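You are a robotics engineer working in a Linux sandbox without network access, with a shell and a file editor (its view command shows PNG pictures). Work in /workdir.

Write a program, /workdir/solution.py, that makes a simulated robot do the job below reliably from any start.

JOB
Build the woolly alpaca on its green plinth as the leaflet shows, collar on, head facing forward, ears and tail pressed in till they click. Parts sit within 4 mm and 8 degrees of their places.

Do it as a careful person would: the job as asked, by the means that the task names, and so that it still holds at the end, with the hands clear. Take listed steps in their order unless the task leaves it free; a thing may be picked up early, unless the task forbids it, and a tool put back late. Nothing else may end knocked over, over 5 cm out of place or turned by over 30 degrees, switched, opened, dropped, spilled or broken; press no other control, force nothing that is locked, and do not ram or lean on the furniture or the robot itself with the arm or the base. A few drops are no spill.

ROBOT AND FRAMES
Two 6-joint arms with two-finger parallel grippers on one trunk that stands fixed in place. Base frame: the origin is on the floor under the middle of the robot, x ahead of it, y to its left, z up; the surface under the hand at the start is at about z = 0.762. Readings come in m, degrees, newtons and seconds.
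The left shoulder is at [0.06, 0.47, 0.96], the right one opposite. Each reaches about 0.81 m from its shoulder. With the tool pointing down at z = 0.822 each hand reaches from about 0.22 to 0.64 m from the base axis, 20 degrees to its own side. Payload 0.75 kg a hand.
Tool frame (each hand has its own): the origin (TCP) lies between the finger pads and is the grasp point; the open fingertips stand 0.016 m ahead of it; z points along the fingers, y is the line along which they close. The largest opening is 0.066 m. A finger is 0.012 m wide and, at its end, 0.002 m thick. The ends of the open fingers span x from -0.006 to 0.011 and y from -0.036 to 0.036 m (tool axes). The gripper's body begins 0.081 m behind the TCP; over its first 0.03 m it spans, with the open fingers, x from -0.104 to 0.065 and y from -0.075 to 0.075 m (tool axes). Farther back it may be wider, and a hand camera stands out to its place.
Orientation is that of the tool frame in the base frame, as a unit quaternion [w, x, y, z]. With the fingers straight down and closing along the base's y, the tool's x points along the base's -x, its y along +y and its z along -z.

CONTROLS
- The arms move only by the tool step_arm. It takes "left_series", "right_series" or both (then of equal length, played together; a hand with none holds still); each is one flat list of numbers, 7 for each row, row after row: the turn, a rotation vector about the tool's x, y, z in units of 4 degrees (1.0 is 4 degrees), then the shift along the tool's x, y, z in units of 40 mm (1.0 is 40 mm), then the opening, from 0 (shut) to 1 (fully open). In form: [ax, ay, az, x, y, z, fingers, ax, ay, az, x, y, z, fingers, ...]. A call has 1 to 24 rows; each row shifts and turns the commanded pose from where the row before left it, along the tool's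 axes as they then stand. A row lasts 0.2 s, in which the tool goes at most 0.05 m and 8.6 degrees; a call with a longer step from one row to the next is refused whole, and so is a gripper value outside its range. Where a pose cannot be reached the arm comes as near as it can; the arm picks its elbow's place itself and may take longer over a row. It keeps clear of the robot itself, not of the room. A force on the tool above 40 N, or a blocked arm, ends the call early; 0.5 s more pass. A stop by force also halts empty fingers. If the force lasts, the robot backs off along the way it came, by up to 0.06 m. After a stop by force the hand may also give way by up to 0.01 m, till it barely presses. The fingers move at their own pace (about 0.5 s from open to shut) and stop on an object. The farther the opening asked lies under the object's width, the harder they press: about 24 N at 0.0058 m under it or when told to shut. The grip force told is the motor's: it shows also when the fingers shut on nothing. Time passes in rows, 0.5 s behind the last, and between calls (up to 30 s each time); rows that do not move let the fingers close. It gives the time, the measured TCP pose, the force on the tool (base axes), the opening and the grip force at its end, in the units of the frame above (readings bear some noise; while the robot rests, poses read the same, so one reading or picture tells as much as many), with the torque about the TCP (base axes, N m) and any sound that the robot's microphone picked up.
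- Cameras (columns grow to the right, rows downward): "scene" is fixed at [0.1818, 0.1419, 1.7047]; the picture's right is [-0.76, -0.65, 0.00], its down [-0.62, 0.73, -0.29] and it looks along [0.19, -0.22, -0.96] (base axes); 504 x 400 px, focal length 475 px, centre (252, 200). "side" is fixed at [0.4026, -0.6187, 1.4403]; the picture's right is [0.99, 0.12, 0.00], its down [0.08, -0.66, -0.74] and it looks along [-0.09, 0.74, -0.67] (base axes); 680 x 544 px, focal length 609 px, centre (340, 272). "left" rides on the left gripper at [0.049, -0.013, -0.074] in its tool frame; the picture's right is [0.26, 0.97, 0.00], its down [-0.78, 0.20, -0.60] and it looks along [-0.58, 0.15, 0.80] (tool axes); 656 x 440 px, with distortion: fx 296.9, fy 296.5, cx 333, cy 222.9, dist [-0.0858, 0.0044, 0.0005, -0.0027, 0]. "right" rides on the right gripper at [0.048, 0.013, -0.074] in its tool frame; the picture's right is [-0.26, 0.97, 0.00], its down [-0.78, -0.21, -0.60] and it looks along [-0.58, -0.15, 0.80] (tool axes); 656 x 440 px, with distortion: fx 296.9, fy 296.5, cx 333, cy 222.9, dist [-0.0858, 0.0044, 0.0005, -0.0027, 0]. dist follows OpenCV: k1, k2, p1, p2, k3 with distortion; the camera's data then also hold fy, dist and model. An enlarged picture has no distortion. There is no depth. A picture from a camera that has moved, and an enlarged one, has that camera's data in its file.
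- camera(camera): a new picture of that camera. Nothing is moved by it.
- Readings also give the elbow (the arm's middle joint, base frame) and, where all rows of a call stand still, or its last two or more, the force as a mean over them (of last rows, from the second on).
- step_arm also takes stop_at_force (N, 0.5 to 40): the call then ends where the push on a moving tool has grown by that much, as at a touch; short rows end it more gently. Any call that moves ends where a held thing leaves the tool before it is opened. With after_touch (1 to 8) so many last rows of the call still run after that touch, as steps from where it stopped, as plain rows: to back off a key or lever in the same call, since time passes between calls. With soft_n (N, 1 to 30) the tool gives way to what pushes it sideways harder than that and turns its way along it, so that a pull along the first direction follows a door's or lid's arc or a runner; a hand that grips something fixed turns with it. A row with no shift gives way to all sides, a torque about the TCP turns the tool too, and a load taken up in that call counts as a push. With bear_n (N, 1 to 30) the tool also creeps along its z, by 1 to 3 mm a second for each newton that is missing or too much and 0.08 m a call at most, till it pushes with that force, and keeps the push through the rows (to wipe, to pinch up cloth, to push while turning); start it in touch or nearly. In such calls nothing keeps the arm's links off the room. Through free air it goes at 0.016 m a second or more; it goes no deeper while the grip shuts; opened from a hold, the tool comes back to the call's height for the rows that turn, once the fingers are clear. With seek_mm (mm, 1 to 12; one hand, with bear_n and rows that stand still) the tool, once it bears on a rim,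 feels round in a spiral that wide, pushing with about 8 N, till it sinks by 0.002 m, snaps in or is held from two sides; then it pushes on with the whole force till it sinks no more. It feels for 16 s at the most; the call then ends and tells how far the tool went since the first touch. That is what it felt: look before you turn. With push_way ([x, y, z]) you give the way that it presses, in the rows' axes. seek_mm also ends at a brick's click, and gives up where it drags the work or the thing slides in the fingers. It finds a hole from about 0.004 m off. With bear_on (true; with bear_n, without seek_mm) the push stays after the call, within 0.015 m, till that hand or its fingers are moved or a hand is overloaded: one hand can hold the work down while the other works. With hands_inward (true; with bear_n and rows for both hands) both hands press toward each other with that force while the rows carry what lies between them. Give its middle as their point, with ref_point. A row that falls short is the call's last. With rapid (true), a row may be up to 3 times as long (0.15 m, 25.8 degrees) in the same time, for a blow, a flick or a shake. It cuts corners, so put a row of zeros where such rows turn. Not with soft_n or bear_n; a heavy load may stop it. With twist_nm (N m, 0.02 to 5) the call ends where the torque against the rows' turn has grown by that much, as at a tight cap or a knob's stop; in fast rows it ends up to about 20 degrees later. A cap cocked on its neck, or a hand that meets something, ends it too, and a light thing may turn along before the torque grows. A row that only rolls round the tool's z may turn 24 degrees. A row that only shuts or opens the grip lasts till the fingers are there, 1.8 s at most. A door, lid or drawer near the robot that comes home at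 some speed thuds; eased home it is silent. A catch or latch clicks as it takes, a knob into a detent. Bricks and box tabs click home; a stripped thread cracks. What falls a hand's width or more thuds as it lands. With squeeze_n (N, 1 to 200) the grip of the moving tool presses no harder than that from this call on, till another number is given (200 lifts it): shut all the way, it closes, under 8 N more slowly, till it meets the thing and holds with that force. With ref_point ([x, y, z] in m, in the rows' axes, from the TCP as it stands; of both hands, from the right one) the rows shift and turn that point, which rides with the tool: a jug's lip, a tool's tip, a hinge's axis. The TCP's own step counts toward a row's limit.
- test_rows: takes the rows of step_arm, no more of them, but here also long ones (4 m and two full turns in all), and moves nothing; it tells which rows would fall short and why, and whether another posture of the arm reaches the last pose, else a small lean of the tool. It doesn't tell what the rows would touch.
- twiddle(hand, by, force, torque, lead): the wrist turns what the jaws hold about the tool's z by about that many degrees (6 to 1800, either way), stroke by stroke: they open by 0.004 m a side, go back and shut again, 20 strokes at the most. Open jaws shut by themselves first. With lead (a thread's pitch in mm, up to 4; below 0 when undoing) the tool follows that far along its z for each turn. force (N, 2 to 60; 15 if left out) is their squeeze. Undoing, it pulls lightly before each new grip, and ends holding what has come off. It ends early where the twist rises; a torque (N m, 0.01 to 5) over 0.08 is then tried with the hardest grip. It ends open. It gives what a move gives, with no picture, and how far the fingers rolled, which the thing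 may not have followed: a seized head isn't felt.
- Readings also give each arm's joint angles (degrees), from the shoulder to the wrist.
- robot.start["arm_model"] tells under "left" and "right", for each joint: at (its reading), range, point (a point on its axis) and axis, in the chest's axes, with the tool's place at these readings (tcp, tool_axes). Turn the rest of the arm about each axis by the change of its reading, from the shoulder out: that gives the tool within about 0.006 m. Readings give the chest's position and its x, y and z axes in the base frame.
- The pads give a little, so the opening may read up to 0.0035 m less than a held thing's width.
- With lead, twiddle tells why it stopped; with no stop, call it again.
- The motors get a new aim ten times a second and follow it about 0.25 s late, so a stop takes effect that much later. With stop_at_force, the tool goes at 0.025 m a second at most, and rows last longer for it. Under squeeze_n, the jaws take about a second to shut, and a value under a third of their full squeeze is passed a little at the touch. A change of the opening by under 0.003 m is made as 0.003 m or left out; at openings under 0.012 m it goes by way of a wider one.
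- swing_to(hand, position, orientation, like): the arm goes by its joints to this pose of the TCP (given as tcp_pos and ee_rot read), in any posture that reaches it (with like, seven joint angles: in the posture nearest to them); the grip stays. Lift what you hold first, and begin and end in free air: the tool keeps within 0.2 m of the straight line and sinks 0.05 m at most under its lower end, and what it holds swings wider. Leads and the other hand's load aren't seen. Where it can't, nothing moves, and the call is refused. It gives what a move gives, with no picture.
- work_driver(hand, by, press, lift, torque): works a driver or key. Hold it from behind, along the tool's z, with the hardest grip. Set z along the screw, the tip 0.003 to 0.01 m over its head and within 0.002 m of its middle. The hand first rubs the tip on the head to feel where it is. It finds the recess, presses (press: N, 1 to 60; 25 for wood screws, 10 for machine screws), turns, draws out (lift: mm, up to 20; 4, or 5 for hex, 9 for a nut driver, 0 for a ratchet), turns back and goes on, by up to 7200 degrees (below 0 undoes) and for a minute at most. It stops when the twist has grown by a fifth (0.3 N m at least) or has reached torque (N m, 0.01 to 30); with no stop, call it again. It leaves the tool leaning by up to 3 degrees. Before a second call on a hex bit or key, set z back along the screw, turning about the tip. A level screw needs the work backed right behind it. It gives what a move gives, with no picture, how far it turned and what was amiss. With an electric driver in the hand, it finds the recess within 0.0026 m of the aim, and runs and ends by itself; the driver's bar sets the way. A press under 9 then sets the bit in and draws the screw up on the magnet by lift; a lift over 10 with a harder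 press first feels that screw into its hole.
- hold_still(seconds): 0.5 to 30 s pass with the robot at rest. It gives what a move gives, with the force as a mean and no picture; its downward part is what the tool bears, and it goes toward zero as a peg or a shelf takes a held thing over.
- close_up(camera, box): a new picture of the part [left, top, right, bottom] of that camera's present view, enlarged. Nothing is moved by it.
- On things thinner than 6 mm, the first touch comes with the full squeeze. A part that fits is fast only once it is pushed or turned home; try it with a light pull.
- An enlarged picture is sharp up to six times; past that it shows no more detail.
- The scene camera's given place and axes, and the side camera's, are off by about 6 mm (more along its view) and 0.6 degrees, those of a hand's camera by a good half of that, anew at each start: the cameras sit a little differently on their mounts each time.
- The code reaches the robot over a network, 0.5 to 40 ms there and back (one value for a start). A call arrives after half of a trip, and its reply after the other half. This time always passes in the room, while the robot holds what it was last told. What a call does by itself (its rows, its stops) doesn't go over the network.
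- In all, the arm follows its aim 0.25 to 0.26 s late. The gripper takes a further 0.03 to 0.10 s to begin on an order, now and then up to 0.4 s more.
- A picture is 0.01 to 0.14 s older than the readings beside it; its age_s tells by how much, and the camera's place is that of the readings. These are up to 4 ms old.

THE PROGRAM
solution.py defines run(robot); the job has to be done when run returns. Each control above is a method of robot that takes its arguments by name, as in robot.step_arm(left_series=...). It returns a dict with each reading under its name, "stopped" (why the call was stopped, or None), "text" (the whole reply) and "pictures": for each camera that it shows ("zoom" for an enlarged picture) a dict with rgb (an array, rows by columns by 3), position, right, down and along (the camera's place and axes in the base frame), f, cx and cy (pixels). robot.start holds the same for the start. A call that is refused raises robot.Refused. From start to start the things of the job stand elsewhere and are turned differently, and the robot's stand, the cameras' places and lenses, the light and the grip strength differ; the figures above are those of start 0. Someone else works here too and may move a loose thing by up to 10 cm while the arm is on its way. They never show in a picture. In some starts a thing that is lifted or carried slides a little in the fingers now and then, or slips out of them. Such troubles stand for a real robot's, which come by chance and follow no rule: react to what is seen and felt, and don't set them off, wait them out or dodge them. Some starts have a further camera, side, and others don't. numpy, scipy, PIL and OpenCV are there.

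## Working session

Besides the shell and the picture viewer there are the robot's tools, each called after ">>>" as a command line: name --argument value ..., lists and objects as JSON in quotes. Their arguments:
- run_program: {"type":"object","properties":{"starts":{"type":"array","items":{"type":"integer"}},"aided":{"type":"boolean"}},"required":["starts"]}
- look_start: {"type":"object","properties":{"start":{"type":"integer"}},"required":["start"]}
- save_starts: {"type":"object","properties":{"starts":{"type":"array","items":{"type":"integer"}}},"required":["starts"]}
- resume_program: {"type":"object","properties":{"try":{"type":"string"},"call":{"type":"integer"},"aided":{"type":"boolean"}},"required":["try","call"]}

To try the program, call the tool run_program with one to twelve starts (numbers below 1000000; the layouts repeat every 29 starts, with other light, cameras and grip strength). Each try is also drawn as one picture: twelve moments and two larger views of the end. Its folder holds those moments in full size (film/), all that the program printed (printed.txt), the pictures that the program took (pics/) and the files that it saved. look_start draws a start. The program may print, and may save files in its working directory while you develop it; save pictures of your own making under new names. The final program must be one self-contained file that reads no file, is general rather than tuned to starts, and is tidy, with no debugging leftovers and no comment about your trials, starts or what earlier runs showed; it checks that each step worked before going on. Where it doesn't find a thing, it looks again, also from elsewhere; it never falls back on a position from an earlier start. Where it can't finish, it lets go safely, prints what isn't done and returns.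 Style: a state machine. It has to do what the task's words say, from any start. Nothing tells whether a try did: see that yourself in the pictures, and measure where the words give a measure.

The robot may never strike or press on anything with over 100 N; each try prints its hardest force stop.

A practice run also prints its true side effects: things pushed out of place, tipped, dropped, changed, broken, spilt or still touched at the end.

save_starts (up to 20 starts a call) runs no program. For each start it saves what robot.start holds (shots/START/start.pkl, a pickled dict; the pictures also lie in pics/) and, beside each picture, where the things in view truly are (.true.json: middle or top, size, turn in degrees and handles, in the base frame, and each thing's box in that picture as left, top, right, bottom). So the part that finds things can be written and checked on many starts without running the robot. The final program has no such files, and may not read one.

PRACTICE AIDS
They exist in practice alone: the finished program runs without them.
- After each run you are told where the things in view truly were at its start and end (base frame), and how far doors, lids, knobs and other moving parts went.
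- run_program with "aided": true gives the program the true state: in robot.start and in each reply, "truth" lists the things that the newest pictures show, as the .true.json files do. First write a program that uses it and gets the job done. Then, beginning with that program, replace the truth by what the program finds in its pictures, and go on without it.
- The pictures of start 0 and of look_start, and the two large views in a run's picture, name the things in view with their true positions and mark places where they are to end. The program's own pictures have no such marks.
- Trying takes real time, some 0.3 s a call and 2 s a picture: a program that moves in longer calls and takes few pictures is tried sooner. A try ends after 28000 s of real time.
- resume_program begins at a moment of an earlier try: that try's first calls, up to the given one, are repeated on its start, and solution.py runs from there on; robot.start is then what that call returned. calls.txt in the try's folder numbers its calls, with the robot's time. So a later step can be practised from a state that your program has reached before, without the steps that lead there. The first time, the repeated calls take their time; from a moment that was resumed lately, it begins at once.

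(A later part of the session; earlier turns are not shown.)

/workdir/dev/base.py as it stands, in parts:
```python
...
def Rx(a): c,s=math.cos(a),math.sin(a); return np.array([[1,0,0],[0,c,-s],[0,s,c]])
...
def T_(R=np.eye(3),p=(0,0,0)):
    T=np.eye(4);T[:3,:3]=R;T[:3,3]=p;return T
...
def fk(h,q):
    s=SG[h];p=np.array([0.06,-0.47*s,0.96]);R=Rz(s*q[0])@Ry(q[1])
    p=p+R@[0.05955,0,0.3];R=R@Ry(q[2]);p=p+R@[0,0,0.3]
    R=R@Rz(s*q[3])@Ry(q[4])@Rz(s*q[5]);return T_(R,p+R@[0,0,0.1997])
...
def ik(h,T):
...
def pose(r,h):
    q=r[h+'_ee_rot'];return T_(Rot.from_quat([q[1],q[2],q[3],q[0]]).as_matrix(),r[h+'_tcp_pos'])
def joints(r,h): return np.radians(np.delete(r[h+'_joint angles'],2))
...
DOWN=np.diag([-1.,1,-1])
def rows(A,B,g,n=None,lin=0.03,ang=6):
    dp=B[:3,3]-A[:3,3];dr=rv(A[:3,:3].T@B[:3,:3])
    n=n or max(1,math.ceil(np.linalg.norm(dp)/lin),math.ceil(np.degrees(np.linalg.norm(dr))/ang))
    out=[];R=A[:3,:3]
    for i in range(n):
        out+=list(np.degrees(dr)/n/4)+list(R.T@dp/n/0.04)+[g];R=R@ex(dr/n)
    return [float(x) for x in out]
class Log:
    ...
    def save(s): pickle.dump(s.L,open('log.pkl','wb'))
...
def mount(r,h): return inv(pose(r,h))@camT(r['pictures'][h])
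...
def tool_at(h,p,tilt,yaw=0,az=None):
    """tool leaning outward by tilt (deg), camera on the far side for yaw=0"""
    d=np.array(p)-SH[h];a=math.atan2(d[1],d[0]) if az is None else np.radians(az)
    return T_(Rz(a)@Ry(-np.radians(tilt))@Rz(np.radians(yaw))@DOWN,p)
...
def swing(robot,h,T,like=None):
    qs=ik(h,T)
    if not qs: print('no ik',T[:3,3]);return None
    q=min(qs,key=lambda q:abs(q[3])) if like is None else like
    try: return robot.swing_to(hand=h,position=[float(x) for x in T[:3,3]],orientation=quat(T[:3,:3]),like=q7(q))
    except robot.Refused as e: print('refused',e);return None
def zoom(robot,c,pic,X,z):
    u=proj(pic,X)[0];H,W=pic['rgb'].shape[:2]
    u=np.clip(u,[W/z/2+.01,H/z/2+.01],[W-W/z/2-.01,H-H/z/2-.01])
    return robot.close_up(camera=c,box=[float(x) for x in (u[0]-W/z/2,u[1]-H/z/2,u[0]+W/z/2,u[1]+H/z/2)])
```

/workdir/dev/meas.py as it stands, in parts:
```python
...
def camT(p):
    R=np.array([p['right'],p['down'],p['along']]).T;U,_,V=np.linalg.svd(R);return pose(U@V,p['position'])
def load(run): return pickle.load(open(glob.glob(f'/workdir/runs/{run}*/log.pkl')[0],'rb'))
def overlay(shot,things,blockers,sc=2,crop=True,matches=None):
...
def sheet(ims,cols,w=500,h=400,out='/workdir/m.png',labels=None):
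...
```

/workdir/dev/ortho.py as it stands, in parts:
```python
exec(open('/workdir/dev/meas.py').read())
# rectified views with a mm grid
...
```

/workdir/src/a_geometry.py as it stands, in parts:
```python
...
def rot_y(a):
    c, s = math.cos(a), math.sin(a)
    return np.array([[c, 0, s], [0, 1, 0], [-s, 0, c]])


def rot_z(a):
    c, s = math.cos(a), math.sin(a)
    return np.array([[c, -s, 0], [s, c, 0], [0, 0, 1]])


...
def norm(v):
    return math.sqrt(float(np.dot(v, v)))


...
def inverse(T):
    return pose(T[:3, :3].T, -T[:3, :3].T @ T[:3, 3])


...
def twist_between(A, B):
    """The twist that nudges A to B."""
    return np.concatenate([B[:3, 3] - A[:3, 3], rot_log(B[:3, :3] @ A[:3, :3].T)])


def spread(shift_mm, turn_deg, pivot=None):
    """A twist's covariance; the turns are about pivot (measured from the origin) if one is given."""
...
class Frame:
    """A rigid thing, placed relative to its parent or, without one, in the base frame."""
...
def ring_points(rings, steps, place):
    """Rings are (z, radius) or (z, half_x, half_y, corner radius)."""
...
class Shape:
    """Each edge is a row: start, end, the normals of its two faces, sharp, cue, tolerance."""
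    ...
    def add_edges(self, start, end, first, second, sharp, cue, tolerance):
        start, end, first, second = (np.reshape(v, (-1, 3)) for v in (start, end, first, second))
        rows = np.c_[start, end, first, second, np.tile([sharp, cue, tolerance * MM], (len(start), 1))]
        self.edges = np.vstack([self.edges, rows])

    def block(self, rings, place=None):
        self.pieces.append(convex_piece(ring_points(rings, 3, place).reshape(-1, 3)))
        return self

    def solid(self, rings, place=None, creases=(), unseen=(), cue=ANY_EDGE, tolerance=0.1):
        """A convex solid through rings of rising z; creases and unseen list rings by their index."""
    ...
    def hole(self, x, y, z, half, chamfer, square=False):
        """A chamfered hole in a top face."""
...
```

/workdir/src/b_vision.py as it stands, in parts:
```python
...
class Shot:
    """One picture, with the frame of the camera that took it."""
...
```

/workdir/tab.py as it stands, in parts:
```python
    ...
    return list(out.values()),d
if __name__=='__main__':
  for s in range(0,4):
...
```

View /workdir/m.png

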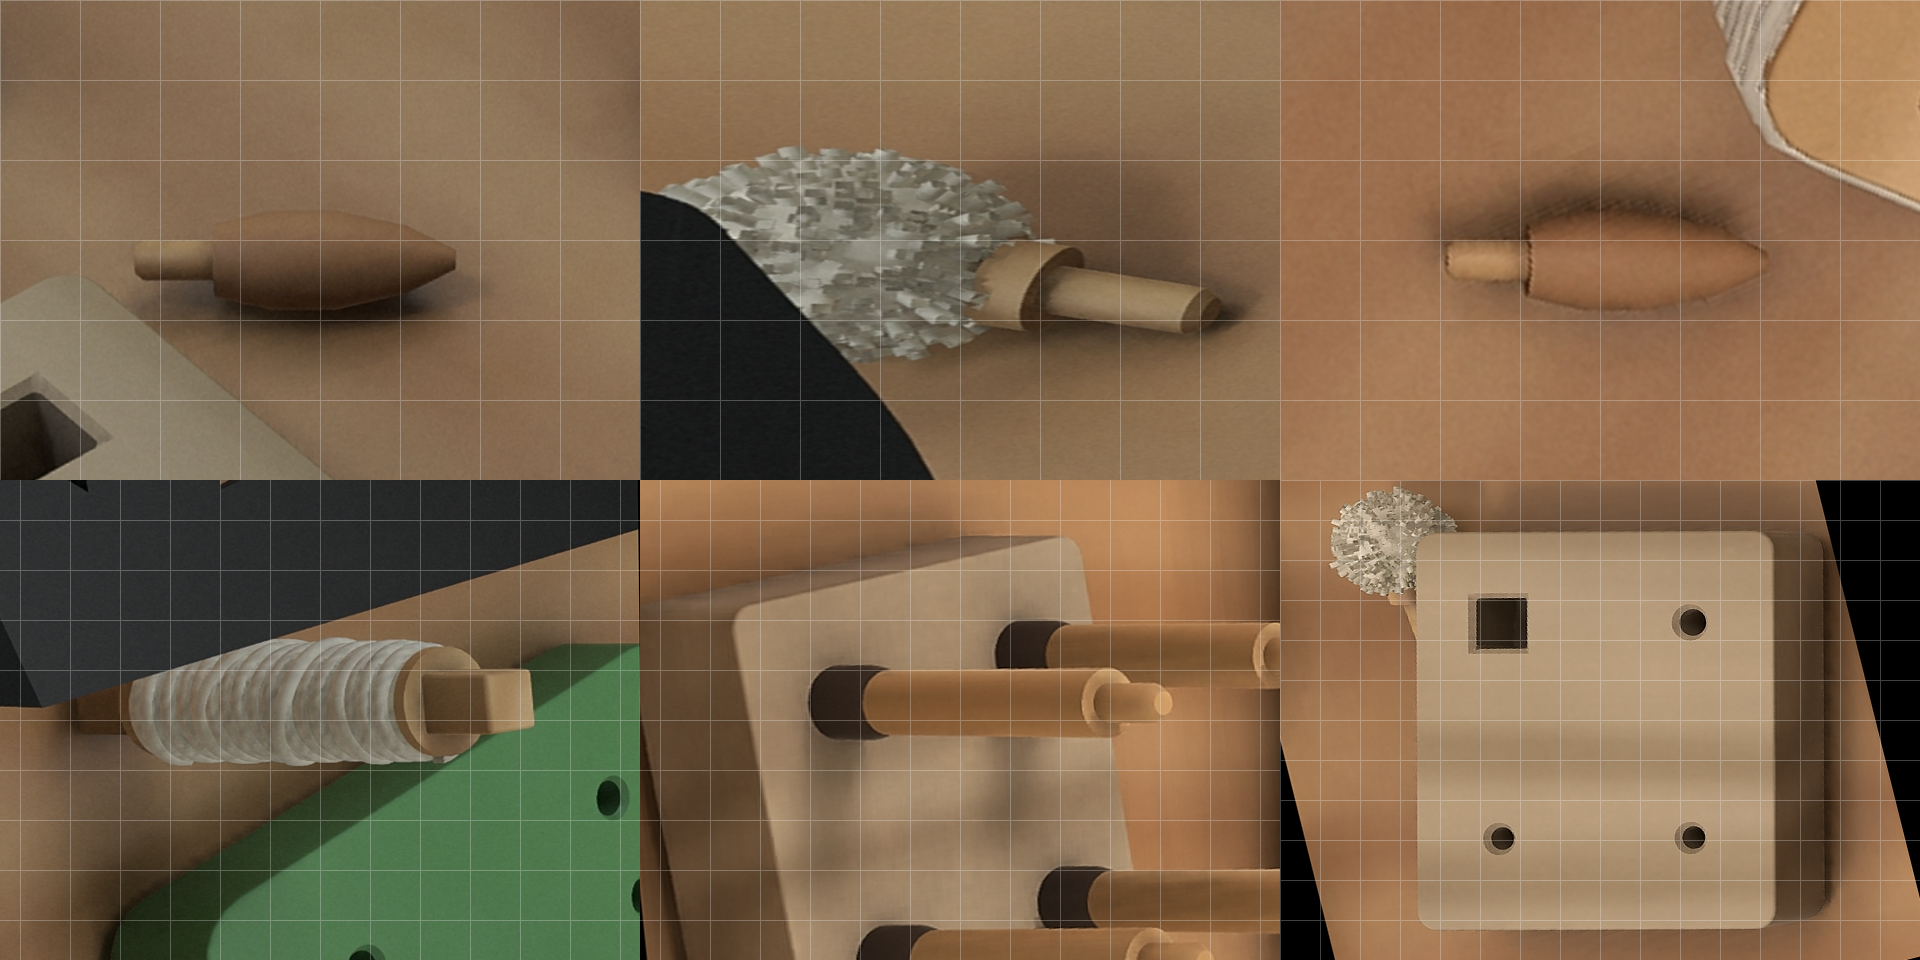

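View /workdir/m.png

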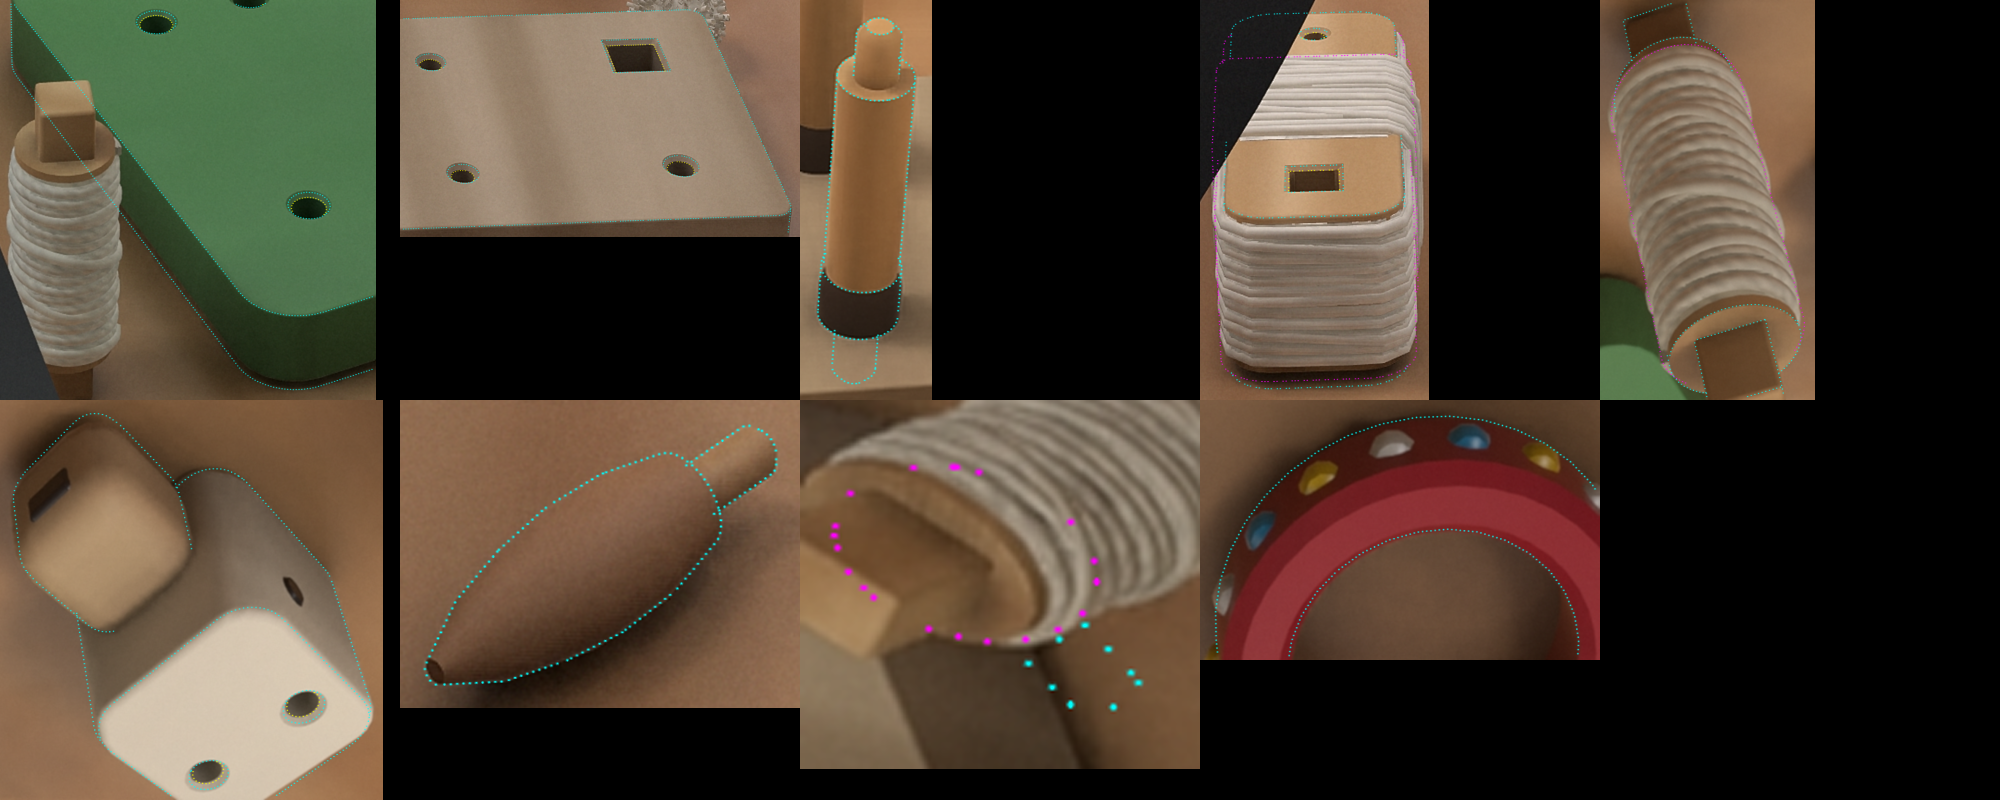

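```bash
cd /workdir; cat > src/c_parts.py <<'E'


# ----------------------------------------------------------------------------------------------
# The kit. Each part's origin lies on the face that it sits on, z up, x toward the alpaca's nose.
# ----------------------------------------------------------------------------------------------

LEG_HOLES = [(x, y, 22.0) for x in (40.0, -40.0) for y in (13.0, -13.0)]
RACK_HOLES = [(x, y, 24.0) for x in (24.0, -24.0) for y in (27.0, -27.0)]
EAR_HOLES = [(-5.0, y, 32.0) for y in (9.5, -9.5)]
NECK_HOLE, TAIL_HOLE = (40.0, 0.0, 44.0), (-46.0, 0.0, 44.0)
LEG_LENGTH, NECK_LENGTH = 55.0, 56.0


def slab(half_x, half_y, radius, height):
    return Shape().solid([(z, half_x - 0.25, half_y - 0.25, radius) for z in (0.25, height - 0.25)], creases=(1,))


def plinth_shape():
    shape = slab(75, 42, 13.8, 22)
    for place in LEG_HOLES:
        shape.hole(*place, 4.1, 0.9)
    return shape


def parts_rack_shape():
    shape = slab(45, 50, 4.2, 24)
    for place, half in zip(RACK_HOLES, (3.3, 2.9, 6.4, 2.9)):
        shape.hole(*place, half, 1.1, square=half > 6)
    return shape


def leg_shape():
    return (Shape().solid([(-15, 2.4), (-13, 4), (0, 4)], unseen=(2,))
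            .solid([(0, 7.25), (11, 7.25)], creases=(1,))
            .solid([(11, 6.85), (LEG_LENGTH, 6.85)], creases=(1,), unseen=(0,))
            .solid([(LEG_LENGTH, 4), (63.5, 4), (65.5, 2.4)], unseen=(0,)))


def body_shape():
    band = pose(rot_y(math.pi / 2), (0, 0, 22))
    return (Shape().solid([(z, 59.8, 21.7, 11) for z in (0.3, 43.8)], creases=(1,), unseen=(0,), tolerance=0.2)
            .solid([(z, 62, 23.9, 12.5) for z in (1.5, 40.5)], cue=HUE_EDGE, tolerance=0.7)
            .solid([(x, 24.2, 25.2, 4) for x in (-27.5, 17.5)], band, cue=HUE_EDGE, tolerance=0.7)
            .hole(*NECK_HOLE, 6.15, 0.9, square=True).hole(*TAIL_HOLE, 3.05, 0.9))


def neck_shape():
    return (Shape().solid([(z, 5.8, 5.8, 0) for z in (-14, 0)], unseen=(1,), tolerance=0.15)
            .solid([(0, 11), (NECK_LENGTH, 11)], creases=(1,))
            .solid([(3, 12.05), (54, 12.05)], cue=HUE_EDGE, tolerance=0.5)
            .solid([(z, 5.8, 5.8, 0) for z in (NECK_LENGTH, 68)], creases=(1,), tolerance=0.15))


def head_shape():
    skull = [(z, 18 - d, 17 - d, 6.8 - d) for z, d in ((0, 0.6), (1.5, 0), (30.3, 0), (31.7, 0.5))]
    muzzle = [(z, 10.5 - d, 10 - d, 5.2 - d) for z, d in ((0, 2.5), (1, 1), (3.5, 0), (16, 0), (18.5, 1), (19.5, 2.5))]
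    shape = Shape().solid(skull, creases=(3,), tolerance=0.3).solid(muzzle, pose(p=(26.5, 0, 0)), tolerance=0.4)
    for place in EAR_HOLES:
        shape.hole(*place, 2.55, 0.8)
    return shape


def ear_shape():
    return (Shape().solid([(-10, 1.7), (-9.2, 2.45), (0, 2.45)], unseen=(2,))
            .solid([(0, 4.5), (6, 5.95), (12, 6.2), (18, 5.5), (24, 4), (30, 1)], creases=(0,)))


def tail_shape():
    pompom = [(15 - 12.3 * math.cos(a), 12.3 * math.sin(a)) for a in np.linspace(0.15, math.pi - 0.15, 10)]
    return (Shape().solid([(-12, 2.2), (-11.2, 2.95), (0, 2.95)], unseen=(2,))
            .solid([(0, 5.2), (5, 5.2)], creases=(0,), unseen=(1,))
            .solid(pompom, cue=HUE_EDGE, tolerance=0.7))


def collar_shape():
    shape = Shape().solid([(0, 17.2), (1.3, 18.4), (9.7, 18.4), (11, 17.2)], cue=HUE_EDGE, tolerance=0.3)
    rim = ring_points([(10.6, 12.8)], 8, None)[0]
    top = np.broadcast_to(UP, rim.shape)
    shape.add_edges(rim, np.roll(rim, -1, axis=0), top, top, True, ANY_EDGE, 0.4)
    shape.pieces = []
    for k in range(6):
        shape.block([(z, 2.2, 8, 0) for z in (0.5, 10.5)], pose(rot_z(k * math.pi / 3)) @ pose(p=(14.2, 0, 0)))
    return shape


SHAPES = {"plinth": plinth_shape(), "leg rack": slab(45, 50, 4.2, 24), "parts rack": parts_rack_shape(),
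          "leg": leg_shape(), "body": body_shape(), "neck": neck_shape(), "head": head_shape(),
          "ear": ear_shape(), "tail": tail_shape(), "collar": collar_shape()}
E
cat > solution.py <<'E'
import sys; sys.path.insert(0,'/workdir/dev')
from base import *
def run(robot):
    robot=Log(robot);t=time.time()
    try: go(robot)
    finally: robot.save();print('wall',time.time()-t)
def jmove(robot,h,qa,qb,g=1,n=None):
    n=n or max(1,math.ceil(np.abs(qb-qa).max()/np.radians(3.5)))
    P=[fk(h,qa+(qb-qa)*k/n) for k in range(n+1)];R=[rows(a,b,g,1) for a,b in zip(P,P[1:])]
    for k in range(0,n,24): r=robot.step_arm(**{h+'_series':sum(R[k:k+24],[])})
    robot.L[-1][1]['q']=qb
    return r
def go(robot):
    r=robot.start;rng=np.random.default_rng(1)
    PK={'right':T_(DOWN,[0.2,-0.5,1.08]),'left':T_(DOWN,[0.2,0.5,1.08])}
    for h in PK: swing(robot,h,PK[h])
    r=robot.camera(camera='scene');sc=r['pictures']['scene']
    tr={t['name']:np.array(t['centre']) for t in r['truth']}
    for x in (0.31,0.47):
        for y in (-0.17,0,0.17): zoom(robot,'scene',sc,[x,y,0.77],3.5)
    pl=tr['alpaca plinth']
    for h in PK:
        q=min(ik(h,PK[h]),key=lambda q:abs(q[3]));k=0
        M=mount(robot.start,h)
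        while k<16:
            p=np.array([rng.uniform(.25,.5),rng.uniform(-.25,.25),rng.uniform(.91,1.02)])
            T=tool_at(h,p,rng.uniform(-10,55),rng.uniform(-150,150));T[:3,:3]=Rx(rng.normal(0,.15))@T[:3,:3]
            qs=[a for a in ik(h,T) if abs(a[3])<1.3 and a[2]>.5];C=T@M;v=C[:3,:3].T@(pl-C[:3,3])
            if not qs or abs(v[0]/v[2])>.6 or not -.5<v[1]/v[2]<-.05 or v[2]<0 or (T@[-.104,0,-.081,1])[2]<.9 or (T@[-.104,0,-.081,1])[0]>.56: continue
            mid=(q+qs[0])/2;mid[1]-=.25
            jmove(robot,h,q,mid);jmove(robot,h,mid,qs[0]);q=qs[0];k+=1
            robot.camera(camera=h)
            if k==16:
                for j in range(6):
                    for d in (2,-4,2):
                        q2=q.copy();q2[j]+=np.radians(d);jmove(robot,h,q,q2,n=2);q=q2;robot.camera(camera=h)
        swing(robot,h,PK[h])
E
```

```text
(no output)
```

>>> run_program --starts '[0,4]' --aided true

```text
start 0: the program crashed; ended at 93 s after 54 calls; force stops 0; side effects: none; picture: runs/009_start0/film.png
truly, at the start (base frame, m): alpaca plinth middle [0.477, -0.003, 0.773], turned 60.0 degrees; alpaca leg middle [0.386, 0.215, 0.811], turned -77.0 degrees; alpaca leg middle [0.439, 0.226, 0.811], turned -77.0 degrees; alpaca leg middle [0.397, 0.168, 0.811], turned -77.0 degrees; alpaca leg middle [0.449, 0.179, 0.811], turned -77.0 degrees; alpaca body middle [0.285, 0.059, 0.786], turned -97.0 degrees; alpaca neck middle [0.358, -0.072, 0.803], turned -38.0 degrees; beaded collar middle [0.285, -0.128, 0.767], turned -108.0 degrees; alpaca head middle [0.358, 0.003, 0.778], turned -96.0 degrees; alpaca ear middle [0.296, -0.168, 0.768], turned 88.0 degrees; alpaca ear middle [0.249, -0.227, 0.768], turned -142.0 degrees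; pompom tail middle [0.47, -0.128, 0.771], turned 178.0 degrees; leg rack middle [0.418, 0.197, 0.774], turned -77.0 degrees; parts rack middle [0.423, -0.18, 0.774], turned -97.0 degrees; woolly alpaca leaflet middle [0.713, 0.028, 0.895], turned -82.0 degrees; folder middle [0.345, 0.479, 0.81], turned -88.0 degrees
truly, at the end (base frame, m): alpaca plinth middle [0.477, -0.003, 0.773], turned 60.0 degrees; alpaca leg middle [0.386, 0.215, 0.811], turned -77.0 degrees; alpaca leg middle [0.439, 0.226, 0.811], turned -77.0 degrees; alpaca leg middle [0.397, 0.168, 0.811], turned -77.0 degrees; alpaca leg middle [0.449, 0.179, 0.811], turned -77.0 degrees; alpaca body middle [0.285, 0.059, 0.786], turned -97.0 degrees; alpaca neck middle [0.358, -0.072, 0.803], turned -38.0 degrees; beaded collar middle [0.285, -0.128, 0.767], turned -108.0 degrees; alpaca head middle [0.358, 0.003, 0.778], turned -96.0 degrees; alpaca ear middle [0.296, -0.168, 0.768], turned 88.0 degrees; alpaca ear middle [0.249, -0.227, 0.768], turned -142.0 degrees; pompom tail middle [0.47, -0.128, 0.771], turned 178.0 degrees; parts rack middle [0.423, -0.18, 0.774], turned -97.0 degrees; folder middle [0.345, 0.479, 0.81], turned -88.0 degrees; folder middle [0.345, 0.483, 0.8], turned -93.0 degrees; folder middle [0.345, 0.501, 0.79], turned -85.0 degrees
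wall 93.17859268188477
Traceback (most recent call last):
  File "solution.py", line 5, in run
    try: go(robot)
         ~~^^^^^^^
  File "solution.py", line 31, in go
    jmove(robot,h,q,mid);jmove(robot,h,mid,qs[0]);q=qs[0];k+=1
    ~~~~~^^^^^^^^^^^^^^^
  File "solution.py", line 10, in jmove
    for k in range(0,n,24): r=robot.step_arm(**{h+'_series':sum(R[k:k+24],[])})
                              ~~~~~~~~~~~~~~^^^^^^^^^^^^^^^^^^^^^^^^^^^^^^^^^^^
  File "/workdir/dev/base.py", line 48, in f
    t=time.time();r=getattr(s.r,n)(**k);s.L.append((n,k,r,time.time()-t));return r
                    ~~~~~~~~~~~~~~^^^^^
Refused: row 1 steps farther than a row can; nothing moved

start 4: the program crashed; ended at 19 s after 17 calls; force stops 0; side effects: none; picture: runs/009_start4/film.png
truly, at the start (base frame, m): alpaca plinth middle [0.422, 0.017, 0.773], turned 76.0 degrees; alpaca leg middle [0.363, 0.185, 0.811], turned -89.0 degrees; alpaca leg middle [0.417, 0.186, 0.811], turned -89.0 degrees; alpaca leg middle [0.364, 0.137, 0.811], turned -89.0 degrees; alpaca leg middle [0.418, 0.138, 0.811], turned -89.0 degrees; alpaca body middle [0.275, 0.139, 0.786], turned 105.0 degrees; alpaca neck middle [0.381, -0.103, 0.803], turned -170.0 degrees; beaded collar middle [0.532, -0.059, 0.767], turned -83.0 degrees; alpaca head middle [0.299, 0.005, 0.778], turned -88.0 degrees; alpaca ear middle [0.496, 0.14, 0.768], turned -161.0 degrees; alpaca ear middle [0.27, -0.214, 0.768], turned 90.0 degrees; pompom tail middle [0.291, -0.101, 0.771], turned -149.0 degrees; parts rack middle [0.415, -0.2, 0.774], turned -90.0 degrees; leg rack middle [0.391, 0.162, 0.774], turned -89.0 degrees; woolly alpaca leaflet middle [0.686, -0.013, 0.895], turned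 -92.0 degrees; folder middle [0.345, 0.479, 0.81], turned -88.0 degrees
truly, at the end (base frame, m): alpaca plinth middle [0.422, 0.017, 0.773], turned 76.0 degrees; alpaca leg middle [0.363, 0.185, 0.811], turned -89.0 degrees; alpaca leg middle [0.417, 0.186, 0.811], turned -89.0 degrees; alpaca leg middle [0.364, 0.137, 0.811], turned -89.0 degrees; alpaca leg middle [0.418, 0.138, 0.811], turned -89.0 degrees; alpaca body middle [0.275, 0.139, 0.786], turned 105.0 degrees; alpaca neck middle [0.381, -0.103, 0.803], turned -170.0 degrees; beaded collar middle [0.532, -0.059, 0.767], turned -83.0 degrees; alpaca head middle [0.299, 0.005, 0.778], turned -88.0 degrees; alpaca ear middle [0.496, 0.14, 0.768], turned -161.0 degrees; alpaca ear middle [0.27, -0.214, 0.768], turned 90.0 degrees; pompom tail middle [0.291, -0.101, 0.771], turned -149.0 degrees; parts rack middle [0.415, -0.2, 0.774], turned -90.0 degrees; folder middle [0.345, 0.479, 0.81], turned -88.0 degrees; folder middle [0.345, 0.483, 0.8], turned -93.0 degrees; folder middle [0.345, 0.501, 0.79], turned -85.0 degrees
wall 21.475108861923218
Traceback (most recent call last):
  File "solution.py", line 5, in run
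    try: go(robot)
         ~~^^^^^^^
  File "solution.py", line 31, in go
    jmove(robot,h,q,mid);jmove(robot,h,mid,qs[0]);q=qs[0];k+=1
                         ~~~~~^^^^^^^^^^^^^^^^^^^
  File "solution.py", line 10, in jmove
    for k in range(0,n,24): r=robot.step_arm(**{h+'_series':sum(R[k:k+24],[])})
                              ~~~~~~~~~~~~~~^^^^^^^^^^^^^^^^^^^^^^^^^^^^^^^^^^^
  File "/workdir/dev/base.py", line 48, in f
    t=time.time();r=getattr(s.r,n)(**k);s.L.append((n,k,r,time.time()-t));return r
                    ~~~~~~~~~~~~~~^^^^^
Refused: row 1 steps farther than a row can; nothing moved
```

```bash
cd /workdir; python3 - <<'E'
s=open('solution.py').read()
s=s.replace("    n=n or max(1,math.ceil(np.abs(qb-qa).max()/np.radians(3.5)))\n","""    P=[fk(h,qa+(qb-qa)*k/20) for k in range(21)]
    n=n or max(1,math.ceil(20*max(max(np.linalg.norm(b[:3,3]-a[:3,3])/.045,np.linalg.norm(rv(a[:3,:3].T@b[:3,:3]))/.14) for a,b in zip(P,P[1:]))))
""")
open('solution.py','w').write(s)
E
```

```text
(no output)
```

>>> run_program --starts '[0,4]' --aided true

```text
start 0: the program ran to its end; ended at 178 s after 179 calls; force stops 0; side effects: none; picture: runs/010_start0/film.png
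truly, at the start (base frame, m): alpaca plinth middle [0.477, -0.003, 0.773], turned 60.0 degrees; alpaca leg middle [0.386, 0.215, 0.811], turned -77.0 degrees; alpaca leg middle [0.439, 0.226, 0.811], turned -77.0 degrees; alpaca leg middle [0.397, 0.168, 0.811], turned -77.0 degrees; alpaca leg middle [0.449, 0.179, 0.811], turned -77.0 degrees; alpaca body middle [0.285, 0.059, 0.786], turned -97.0 degrees; alpaca neck middle [0.358, -0.072, 0.803], turned -38.0 degrees; beaded collar middle [0.285, -0.128, 0.767], turned -108.0 degrees; alpaca head middle [0.358, 0.003, 0.778], turned -96.0 degrees; alpaca ear middle [0.296, -0.168, 0.768], turned 88.0 degrees; alpaca ear middle [0.249, -0.227, 0.768], turned -142.0 degrees; pompom tail middle [0.47, -0.128, 0.771], turned 178.0 degrees; leg rack middle [0.418, 0.197, 0.774], turned -77.0 degrees; parts rack middle [0.423, -0.18, 0.774], turned -97.0 degrees; woolly alpaca leaflet middle [0.713, 0.028, 0.895], turned -82.0 degrees; folder middle [0.345, 0.479, 0.81], turned -88.0 degrees
truly, at the end (base frame, m): alpaca plinth middle [0.477, -0.003, 0.773], turned 60.0 degrees; alpaca leg middle [0.386, 0.215, 0.811], turned -77.0 degrees; alpaca leg middle [0.439, 0.226, 0.811], turned -77.0 degrees; alpaca leg middle [0.397, 0.168, 0.811], turned -77.0 degrees; alpaca leg middle [0.449, 0.179, 0.811], turned -77.0 degrees; alpaca body middle [0.285, 0.059, 0.786], turned -97.0 degrees; alpaca neck middle [0.358, -0.072, 0.803], turned -38.0 degrees; beaded collar middle [0.285, -0.128, 0.767], turned -108.0 degrees; alpaca head middle [0.358, 0.003, 0.778], turned -96.0 degrees; alpaca ear middle [0.296, -0.168, 0.768], turned 88.0 degrees; alpaca ear middle [0.249, -0.227, 0.768], turned -142.0 degrees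; pompom tail middle [0.47, -0.128, 0.771], turned 178.0 degrees; folder middle [0.345, 0.479, 0.81], turned -88.0 degrees; folder middle [0.345, 0.483, 0.8], turned -93.0 degrees; folder middle [0.345, 0.501, 0.79], turned -85.0 degrees; folder middle [0.345, 0.491, 0.778], turned -92.0 degrees
wall 226.97497487068176

start 4: the program ran to its end; ended at 169 s after 179 calls; force stops 0; side effects: none; picture: runs/010_start4/film.png
truly, at the start (base frame, m): alpaca plinth middle [0.422, 0.017, 0.773], turned 76.0 degrees; alpaca leg middle [0.363, 0.185, 0.811], turned -89.0 degrees; alpaca leg middle [0.417, 0.186, 0.811], turned -89.0 degrees; alpaca leg middle [0.364, 0.137, 0.811], turned -89.0 degrees; alpaca leg middle [0.418, 0.138, 0.811], turned -89.0 degrees; alpaca body middle [0.275, 0.139, 0.786], turned 105.0 degrees; alpaca neck middle [0.381, -0.103, 0.803], turned -170.0 degrees; beaded collar middle [0.532, -0.059, 0.767], turned -83.0 degrees; alpaca head middle [0.299, 0.005, 0.778], turned -88.0 degrees; alpaca ear middle [0.496, 0.14, 0.768], turned -161.0 degrees; alpaca ear middle [0.27, -0.214, 0.768], turned 90.0 degrees; pompom tail middle [0.291, -0.101, 0.771], turned -149.0 degrees; parts rack middle [0.415, -0.2, 0.774], turned -90.0 degrees; leg rack middle [0.391, 0.162, 0.774], turned -89.0 degrees; woolly alpaca leaflet middle [0.686, -0.013, 0.895], turned -92.0 degrees; folder middle [0.345, 0.479, 0.81], turned -88.0 degrees
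truly, at the end (base frame, m): alpaca plinth middle [0.422, 0.017, 0.773], turned 76.0 degrees; alpaca leg middle [0.363, 0.185, 0.811], turned -89.0 degrees; alpaca leg middle [0.417, 0.186, 0.811], turned -89.0 degrees; alpaca leg middle [0.364, 0.137, 0.811], turned -89.0 degrees; alpaca leg middle [0.418, 0.138, 0.811], turned -89.0 degrees; alpaca body middle [0.275, 0.139, 0.786], turned 105.0 degrees; alpaca neck middle [0.381, -0.103, 0.803], turned -170.0 degrees; beaded collar middle [0.532, -0.059, 0.767], turned -83.0 degrees; alpaca head middle [0.299, 0.005, 0.778], turned -88.0 degrees; alpaca ear middle [0.496, 0.14, 0.768], turned -161.0 degrees; alpaca ear middle [0.27, -0.214, 0.768], turned 90.0 degrees; pompom tail middle [0.291, -0.101, 0.771], turned -149.0 degrees; folder middle [0.345, 0.479, 0.81], turned -88.0 degrees; folder middle [0.345, 0.483, 0.8], turned -93.0 degrees; folder middle [0.345, 0.501, 0.79], turned -85.0 degrees; folder middle [0.345, 0.491, 0.778], turned -92.0 degrees
wall 226.10670232772827
```

```bash
cd /workdir; cat > dev/calib.py <<'E'
exec(open('/workdir/dev/meas.py').read());exec(open('/workdir/src/c_parts.py').read())
sys.path.insert(0,'/workdir/dev');import base as B
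np.set_printoptions(precision=2,suppress=True,linewidth=200)
NM={'alpaca plinth':('plinth',(0,0,11)),'parts rack':('parts rack',(0,0,12)),'leg rack':('leg rack',(0,0,12)),'alpaca leg':('leg',(0,0,25)),'alpaca body':('body',(0,0,22)),'alpaca neck':('neck',(0,0,27)),'alpaca head':('head',(10,0,16)),'beaded collar':('collar',(0,0,5.5))}
Z={'plinth':0,'parts rack':0,'leg rack':0,'leg':24,'body':2.3,'neck':14,'head':0,'collar':0}
def world(L):
    tr={}
    for l in L[:10]:
        for t in l[2].get('truth',[]): tr[t['name'],tuple(t['centre'])]=t
    things=[]
    for t in tr.values():
        if t['name'] in NM:
            n,c=NM[t['name']];R=rot_z(t['yaw']*DEG);p=np.array(t['centre'])-R@np.array(c)*MM;p[2]=TABLE_Z+Z[n]*MM
            things.append(Frame(n,pose(R,p),None,SHAPES[n]))
    Z6=[l[2]['pictures']['zoom'] for l in L[4:10]];cam=Frame('scene',camT(Z6[0]));shots=[Shot(p,cam) for p in Z6]
    pc={cam:(cam.local,spread(8,.7))}
    lock_on(shots[1],things,things,pc,50);fit(shots,things,things,pc)
    pr={**pc,**{t:(t.local,spread((.3,.3,.05),(.02,.02,.3) if t.name!='leg' else (1,1,.3))) for t in things}}
    r=fit(shots,things,things,pr)
    print('scene',twist_between(pc[cam][0],cam.local)/np.repeat([MM,DEG],3),[(m.thing.name,round(m.agree,2)) for m in r.matches if m.agree<.75])
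    return things
if __name__=='__main__':
  out={};ims=[]
  for run in sys.argv[1:]:
    L=load(run);things=world(L);last={}
    for l in L:
        if 'q' in l[1]: qc=l[1]['q']
        if l[0]=='camera' and l[1]['camera'] in HANDS:
            h=l[1]['camera'];p=l[2]['pictures'][h];M=B.mount(L[0][2],h);T0=camT(p)@inverse(M)
            best=None
            for E in [np.eye(4),last.get(h,np.eye(4))]:
                tool=Frame('t',T0@E);cam=Frame('c',M,tool);s=Shot(p,cam);pr={tool:(tool.local,spread(8,4))}
                lock_on(s,things,things,pr,40);fit([s],things,things,pr,14);r=fit([s],things,things,pr)
                sc=sum(m.agree*m.count for m in r.matches)/sum(m.count for m in r.matches)
                if best is None or sc>best[0]: best=sc,tool.local,s
            sc,T,s=best
            if sc>.5: last[h]=inverse(T0)@T
            q=B.joints(l[2],h);out.setdefault((run,h),[]).append((q,qc,T0,T,sc,l[2][h+'_ft_force'],l[2][h+'_moment']))
            if len(out[run,h])<=16 and run==sys.argv[1]:print(h,np.degrees(q).round(),'%.2f'%sc,twist_between(T0,T)/np.repeat([MM,DEG],3),np.degrees(q-qc))
            if len(out[run,h])==3: ims.append(overlay(s,things,things,2,False))
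  pickle.dump(out,open('/workdir/dev/calib.pkl','wb'));sheet(ims[:2],2,900,600)
E
time python3 dev/calib.py 010_start0 010_start4
```

```text
scene [ 5.08 -3.91 12.41  0.05  0.6   0.04] []Traceback (most recent call last):
  File "/workdir/dev/calib.py", line 38, in <module>
    q=B.joints(l[2],h);out.setdefault((run,h),[]).append((q,qc,T0,T,sc,l[2][h+'_ft_force'],l[2][h+'_moment']))
  File "/workdir/dev/base.py", line 33, in joints
    def joints(r,h): return np.radians(np.delete(r[h+'_joint angles'],2))
                                                 ~^^^^^^^^^^^^^^^^^^^
KeyError: 'right_joint angles'

real	0m2.067s
user	0m1.992s
sys	0m0.274s
```

View /workdir/m.png

```text
The path /workdir/m.png does not exist. Please provide a valid path.
```

```bash
cd /workdir; sed -i "s/if 'q' in l\[1\]: qc=l\[1\]\['q'\]/if 'q' in l[1]: qc=l[1]['q'];lr=l[2]/; s/q=B.joints(l\[2\],h)/q=B.joints(lr,h)/; s/l\[2\]\[h+'_ft_force'\],l\[2\]\[h+'_moment'\]/lr[h+'_ft_force'],lr[h+'_moment']/" dev/calib.py; python3 -c "
import pickle
L=pickle.load(open('runs/010_start0/log.pkl','rb'));print([l[2]['text'] for l in L if l[0]=='camera'][1], L[12][2].keys())"; time python3 dev/calib.py 010_start0 010_start4
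```

```text
taken dict_keys(['stopped', 'text', 'taken', 'truth', 'pictures'])
scene [ 5.08 -3.91 12.41  0.05  0.6   0.04] []
right [ 53.   4. 100.   6.  62.  -0.] 0.75 [-1.2  -7.52 -0.23  0.49  2.51 -0.45] [ 0.01  0.14  0.9  -0.22  0.41 -0.08]
right [ 60.   3. 115.   7.  24.   7.] 0.81 [ 2.71 -8.13 -3.29  0.07  2.18 -0.81] [-0.14 -0.13  0.17 -0.11  0.41 -0.22]
right [ 55.   9. 103.   4.  55. -26.] 0.79 [-0.02 -8.36 -1.25  0.35  2.48 -0.73] [ 0.22 -0.03  0.97  0.08  0.22  0.09]
right [ 54.  29.  62.  -4.  99. -68.] 0.71 [ 0.81 -7.96  1.33  0.19  3.01 -0.41] [ 0.09 -0.16  1.48  0.17 -0.35  0.39]
right [39. 12. 87. 18. 76. 46.] 0.76 [-1.67 -3.53  3.32  0.91  2.28  0.  ] [ 0.05  0.1   0.14 -0.13  0.   -0.21]
right [ 69.  21.  84.  -6.  68. 115.] 0.70 [-0.11 -6.49  0.3  -0.96  2.15 -0.63] [ 0.14 -0.18  1.58  0.42 -0.18 -0.34]
right [  49.  -16.  152.   70.   -6. -115.] 0.72 [ 3.65 -5.05 -2.89  1.17  2.64 -0.44] [ 0.01  1.28 -0.53 -0.07  0.59 -0.52]
right [ 32.   9. 105.   0.  41. -36.] 0.49 [ 0.01 -7.46 -2.53  1.22  2.36 -0.69] [-0.03  0.03  1.18  0.3  -0.18 -0.1 ]
right [ 42.  14. 107.   1.  16. -75.] 0.49 [ 5.71 -9.34 -4.    0.5   2.54 -0.8 ] [-0.26  0.1   0.35  0.44  0.13 -0.81]
right [58. 30. 69. -3. 60. 87.] 0.72 [ 0.6  -6.1  -1.08 -0.22  2.27 -0.68] [ 0.14 -0.07  1.78 -0.1  -0.74 -0.09]
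right [ 45.  11. 101.  -5.  55.  12.] 0.63 [-1.38 -7.04 -1.29  0.48  2.35 -1.05] [-0.04  0.06  0.05  0.19  0.25 -0.41]
right [ 51. -15. 125.  16.  43.  49.] 0.75 [-2.52 -3.93 -0.5   0.25  1.87 -0.61] [-0.34  0.07  0.1  -0.14  0.4  -0.7 ]
right [  42.   12.  103.    2.   24. -118.] 0.66 [ 5.48 -7.15 -1.7   0.04  2.69 -0.81] [0.08 0.31 1.16 0.05 0.03 0.06]
right [  31.   15.   96.    6.   48. -122.] 0.63 [ 2.89 -5.65  1.58  0.68  2.6  -0.5 ] [ 0.03 -0.2   1.55 -0.14 -0.56 -0.15]
right [  49.   24.   74.   -9.   66. -113.] 0.73 [ 2.56 -6.94 -1.03 -0.09  2.85 -0.64] [ 0.19  0.36  0.82  0.33 -0.22 -0.19]
right [56. 31. 64. -9. 75. 28.] 0.75 [-0.6  -8.6  -1.54  0.14  2.4  -0.47] [-0.2  -0.09  1.6   0.04 -0.55 -0.36]
left [ 54.  37.  55.   3.  83. -21.] 0.86 [ 3.03  0.9   1.1   1.57 -2.13 -1.49] [0.1  0.17 1.09 0.01 0.42 0.1 ]
left [ 39.  -2. 128.  -3.  20.  -3.] 0.72 [-2.28 -1.09  1.54  2.14 -1.68 -3.05] [-0.26  1.47 -0.02  0.95  0.19 -1.29]
left [ 58.  13. 108.  -1.  14. 125.] 0.76 [-7.56 -4.3   0.15  1.71 -2.33 -2.53] [-0.01  0.24  0.69 -0.26  0.3   0.01]
left [ 41.  15.  94.  -9.  28. -63.] 0.43 [-1.02 -3.93  4.63  2.75 -1.63 -2.19] [ 0.08  0.15  1.06  0.16 -0.16 -0.13]
left [ 58.   8. 101.  -4.  28. 129.] 0.75 [-5.15 -4.14  0.65  1.97 -2.52 -2.03] [ 0.01  0.21  0.23 -0.51  0.09  0.48]
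left [57. 22. 72.  2. 80. 29.] 0.72 [ 1.92  1.3   1.47  1.51 -2.32 -1.59] [ 0.07  0.15  1.14  0.02 -0.26  0.26]
left [ 48.   9.  88.  -6.  69. -58.] 0.76 [ 4.51  0.1   3.29  1.88 -1.76 -1.87] [0.16 0.03 0.27 0.2  0.27 0.04]
left [ 56.   7.  94.  -5.  80. -58.] 0.70 [ 6.01 -0.3   3.49  1.54 -1.93 -2.  ] [-0.04 -0.13  0.29  0.03 -0.3   0.2 ]
left [ 47.  16.  93.  19.  42. 102.] 0.82 [-4.64 -2.13 -0.87  2.25 -2.39 -2.09] [ 0.03  0.01  1.06 -0.08  0.18 -0.07]
left [ 51.  11.  99.   4.  57. -36.] 0.81 [ 2.71  1.77  0.9   1.57 -2.01 -2.42] [-0.16  0.02  0.35  0.07 -0.32  0.61]
left [ 58.  -6. 108.  -9.  69.  62.] 0.73 [ 1.28  0.51  3.93  1.51 -2.36 -2.07] [-0.17 -0.09  0.35  0.29 -0.09 -0.03]
left [  46.   24.   92.    6.   28. -115.] 0.77 [-2.2  -4.13  1.72  2.13 -2.01 -2.57] [ 0.21  0.16  1.08 -0.37  0.12  0.6 ]
left [  42.   29.   60.   -7.   81. -137.] 0.69 [ 0.85 -3.81  3.51  2.44 -2.17 -1.48] [ 0.14  0.14  1.3   0.12 -0.45  0.3 ]
left [ 67.  36.  52.  -4.  91. 129.] 0.77 [-0.07 -3.13  1.53  1.49 -2.54 -1.32] [-0.13  0.11  1.23  0.   -0.53 -0.19]
left [ 51.  35.  54.   1.  79. 108.] 0.77 [-1.99 -2.39  1.34  2.14 -2.52 -1.34] [ 0.06  0.11  0.9  -0.03 -0.21  0.17]
left [ 51.  46.  49. -12.  69. -71.] 0.69 [ 1.94 -2.42  3.82  1.98 -1.86 -1.72] [0.08 0.28 1.01 0.13 0.25 0.38]
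scene [-4.84  0.8   5.45  0.55 -0.83 -0.47] []
real	0m54.384s
user	0m52.805s
sys	0m2.096s
```

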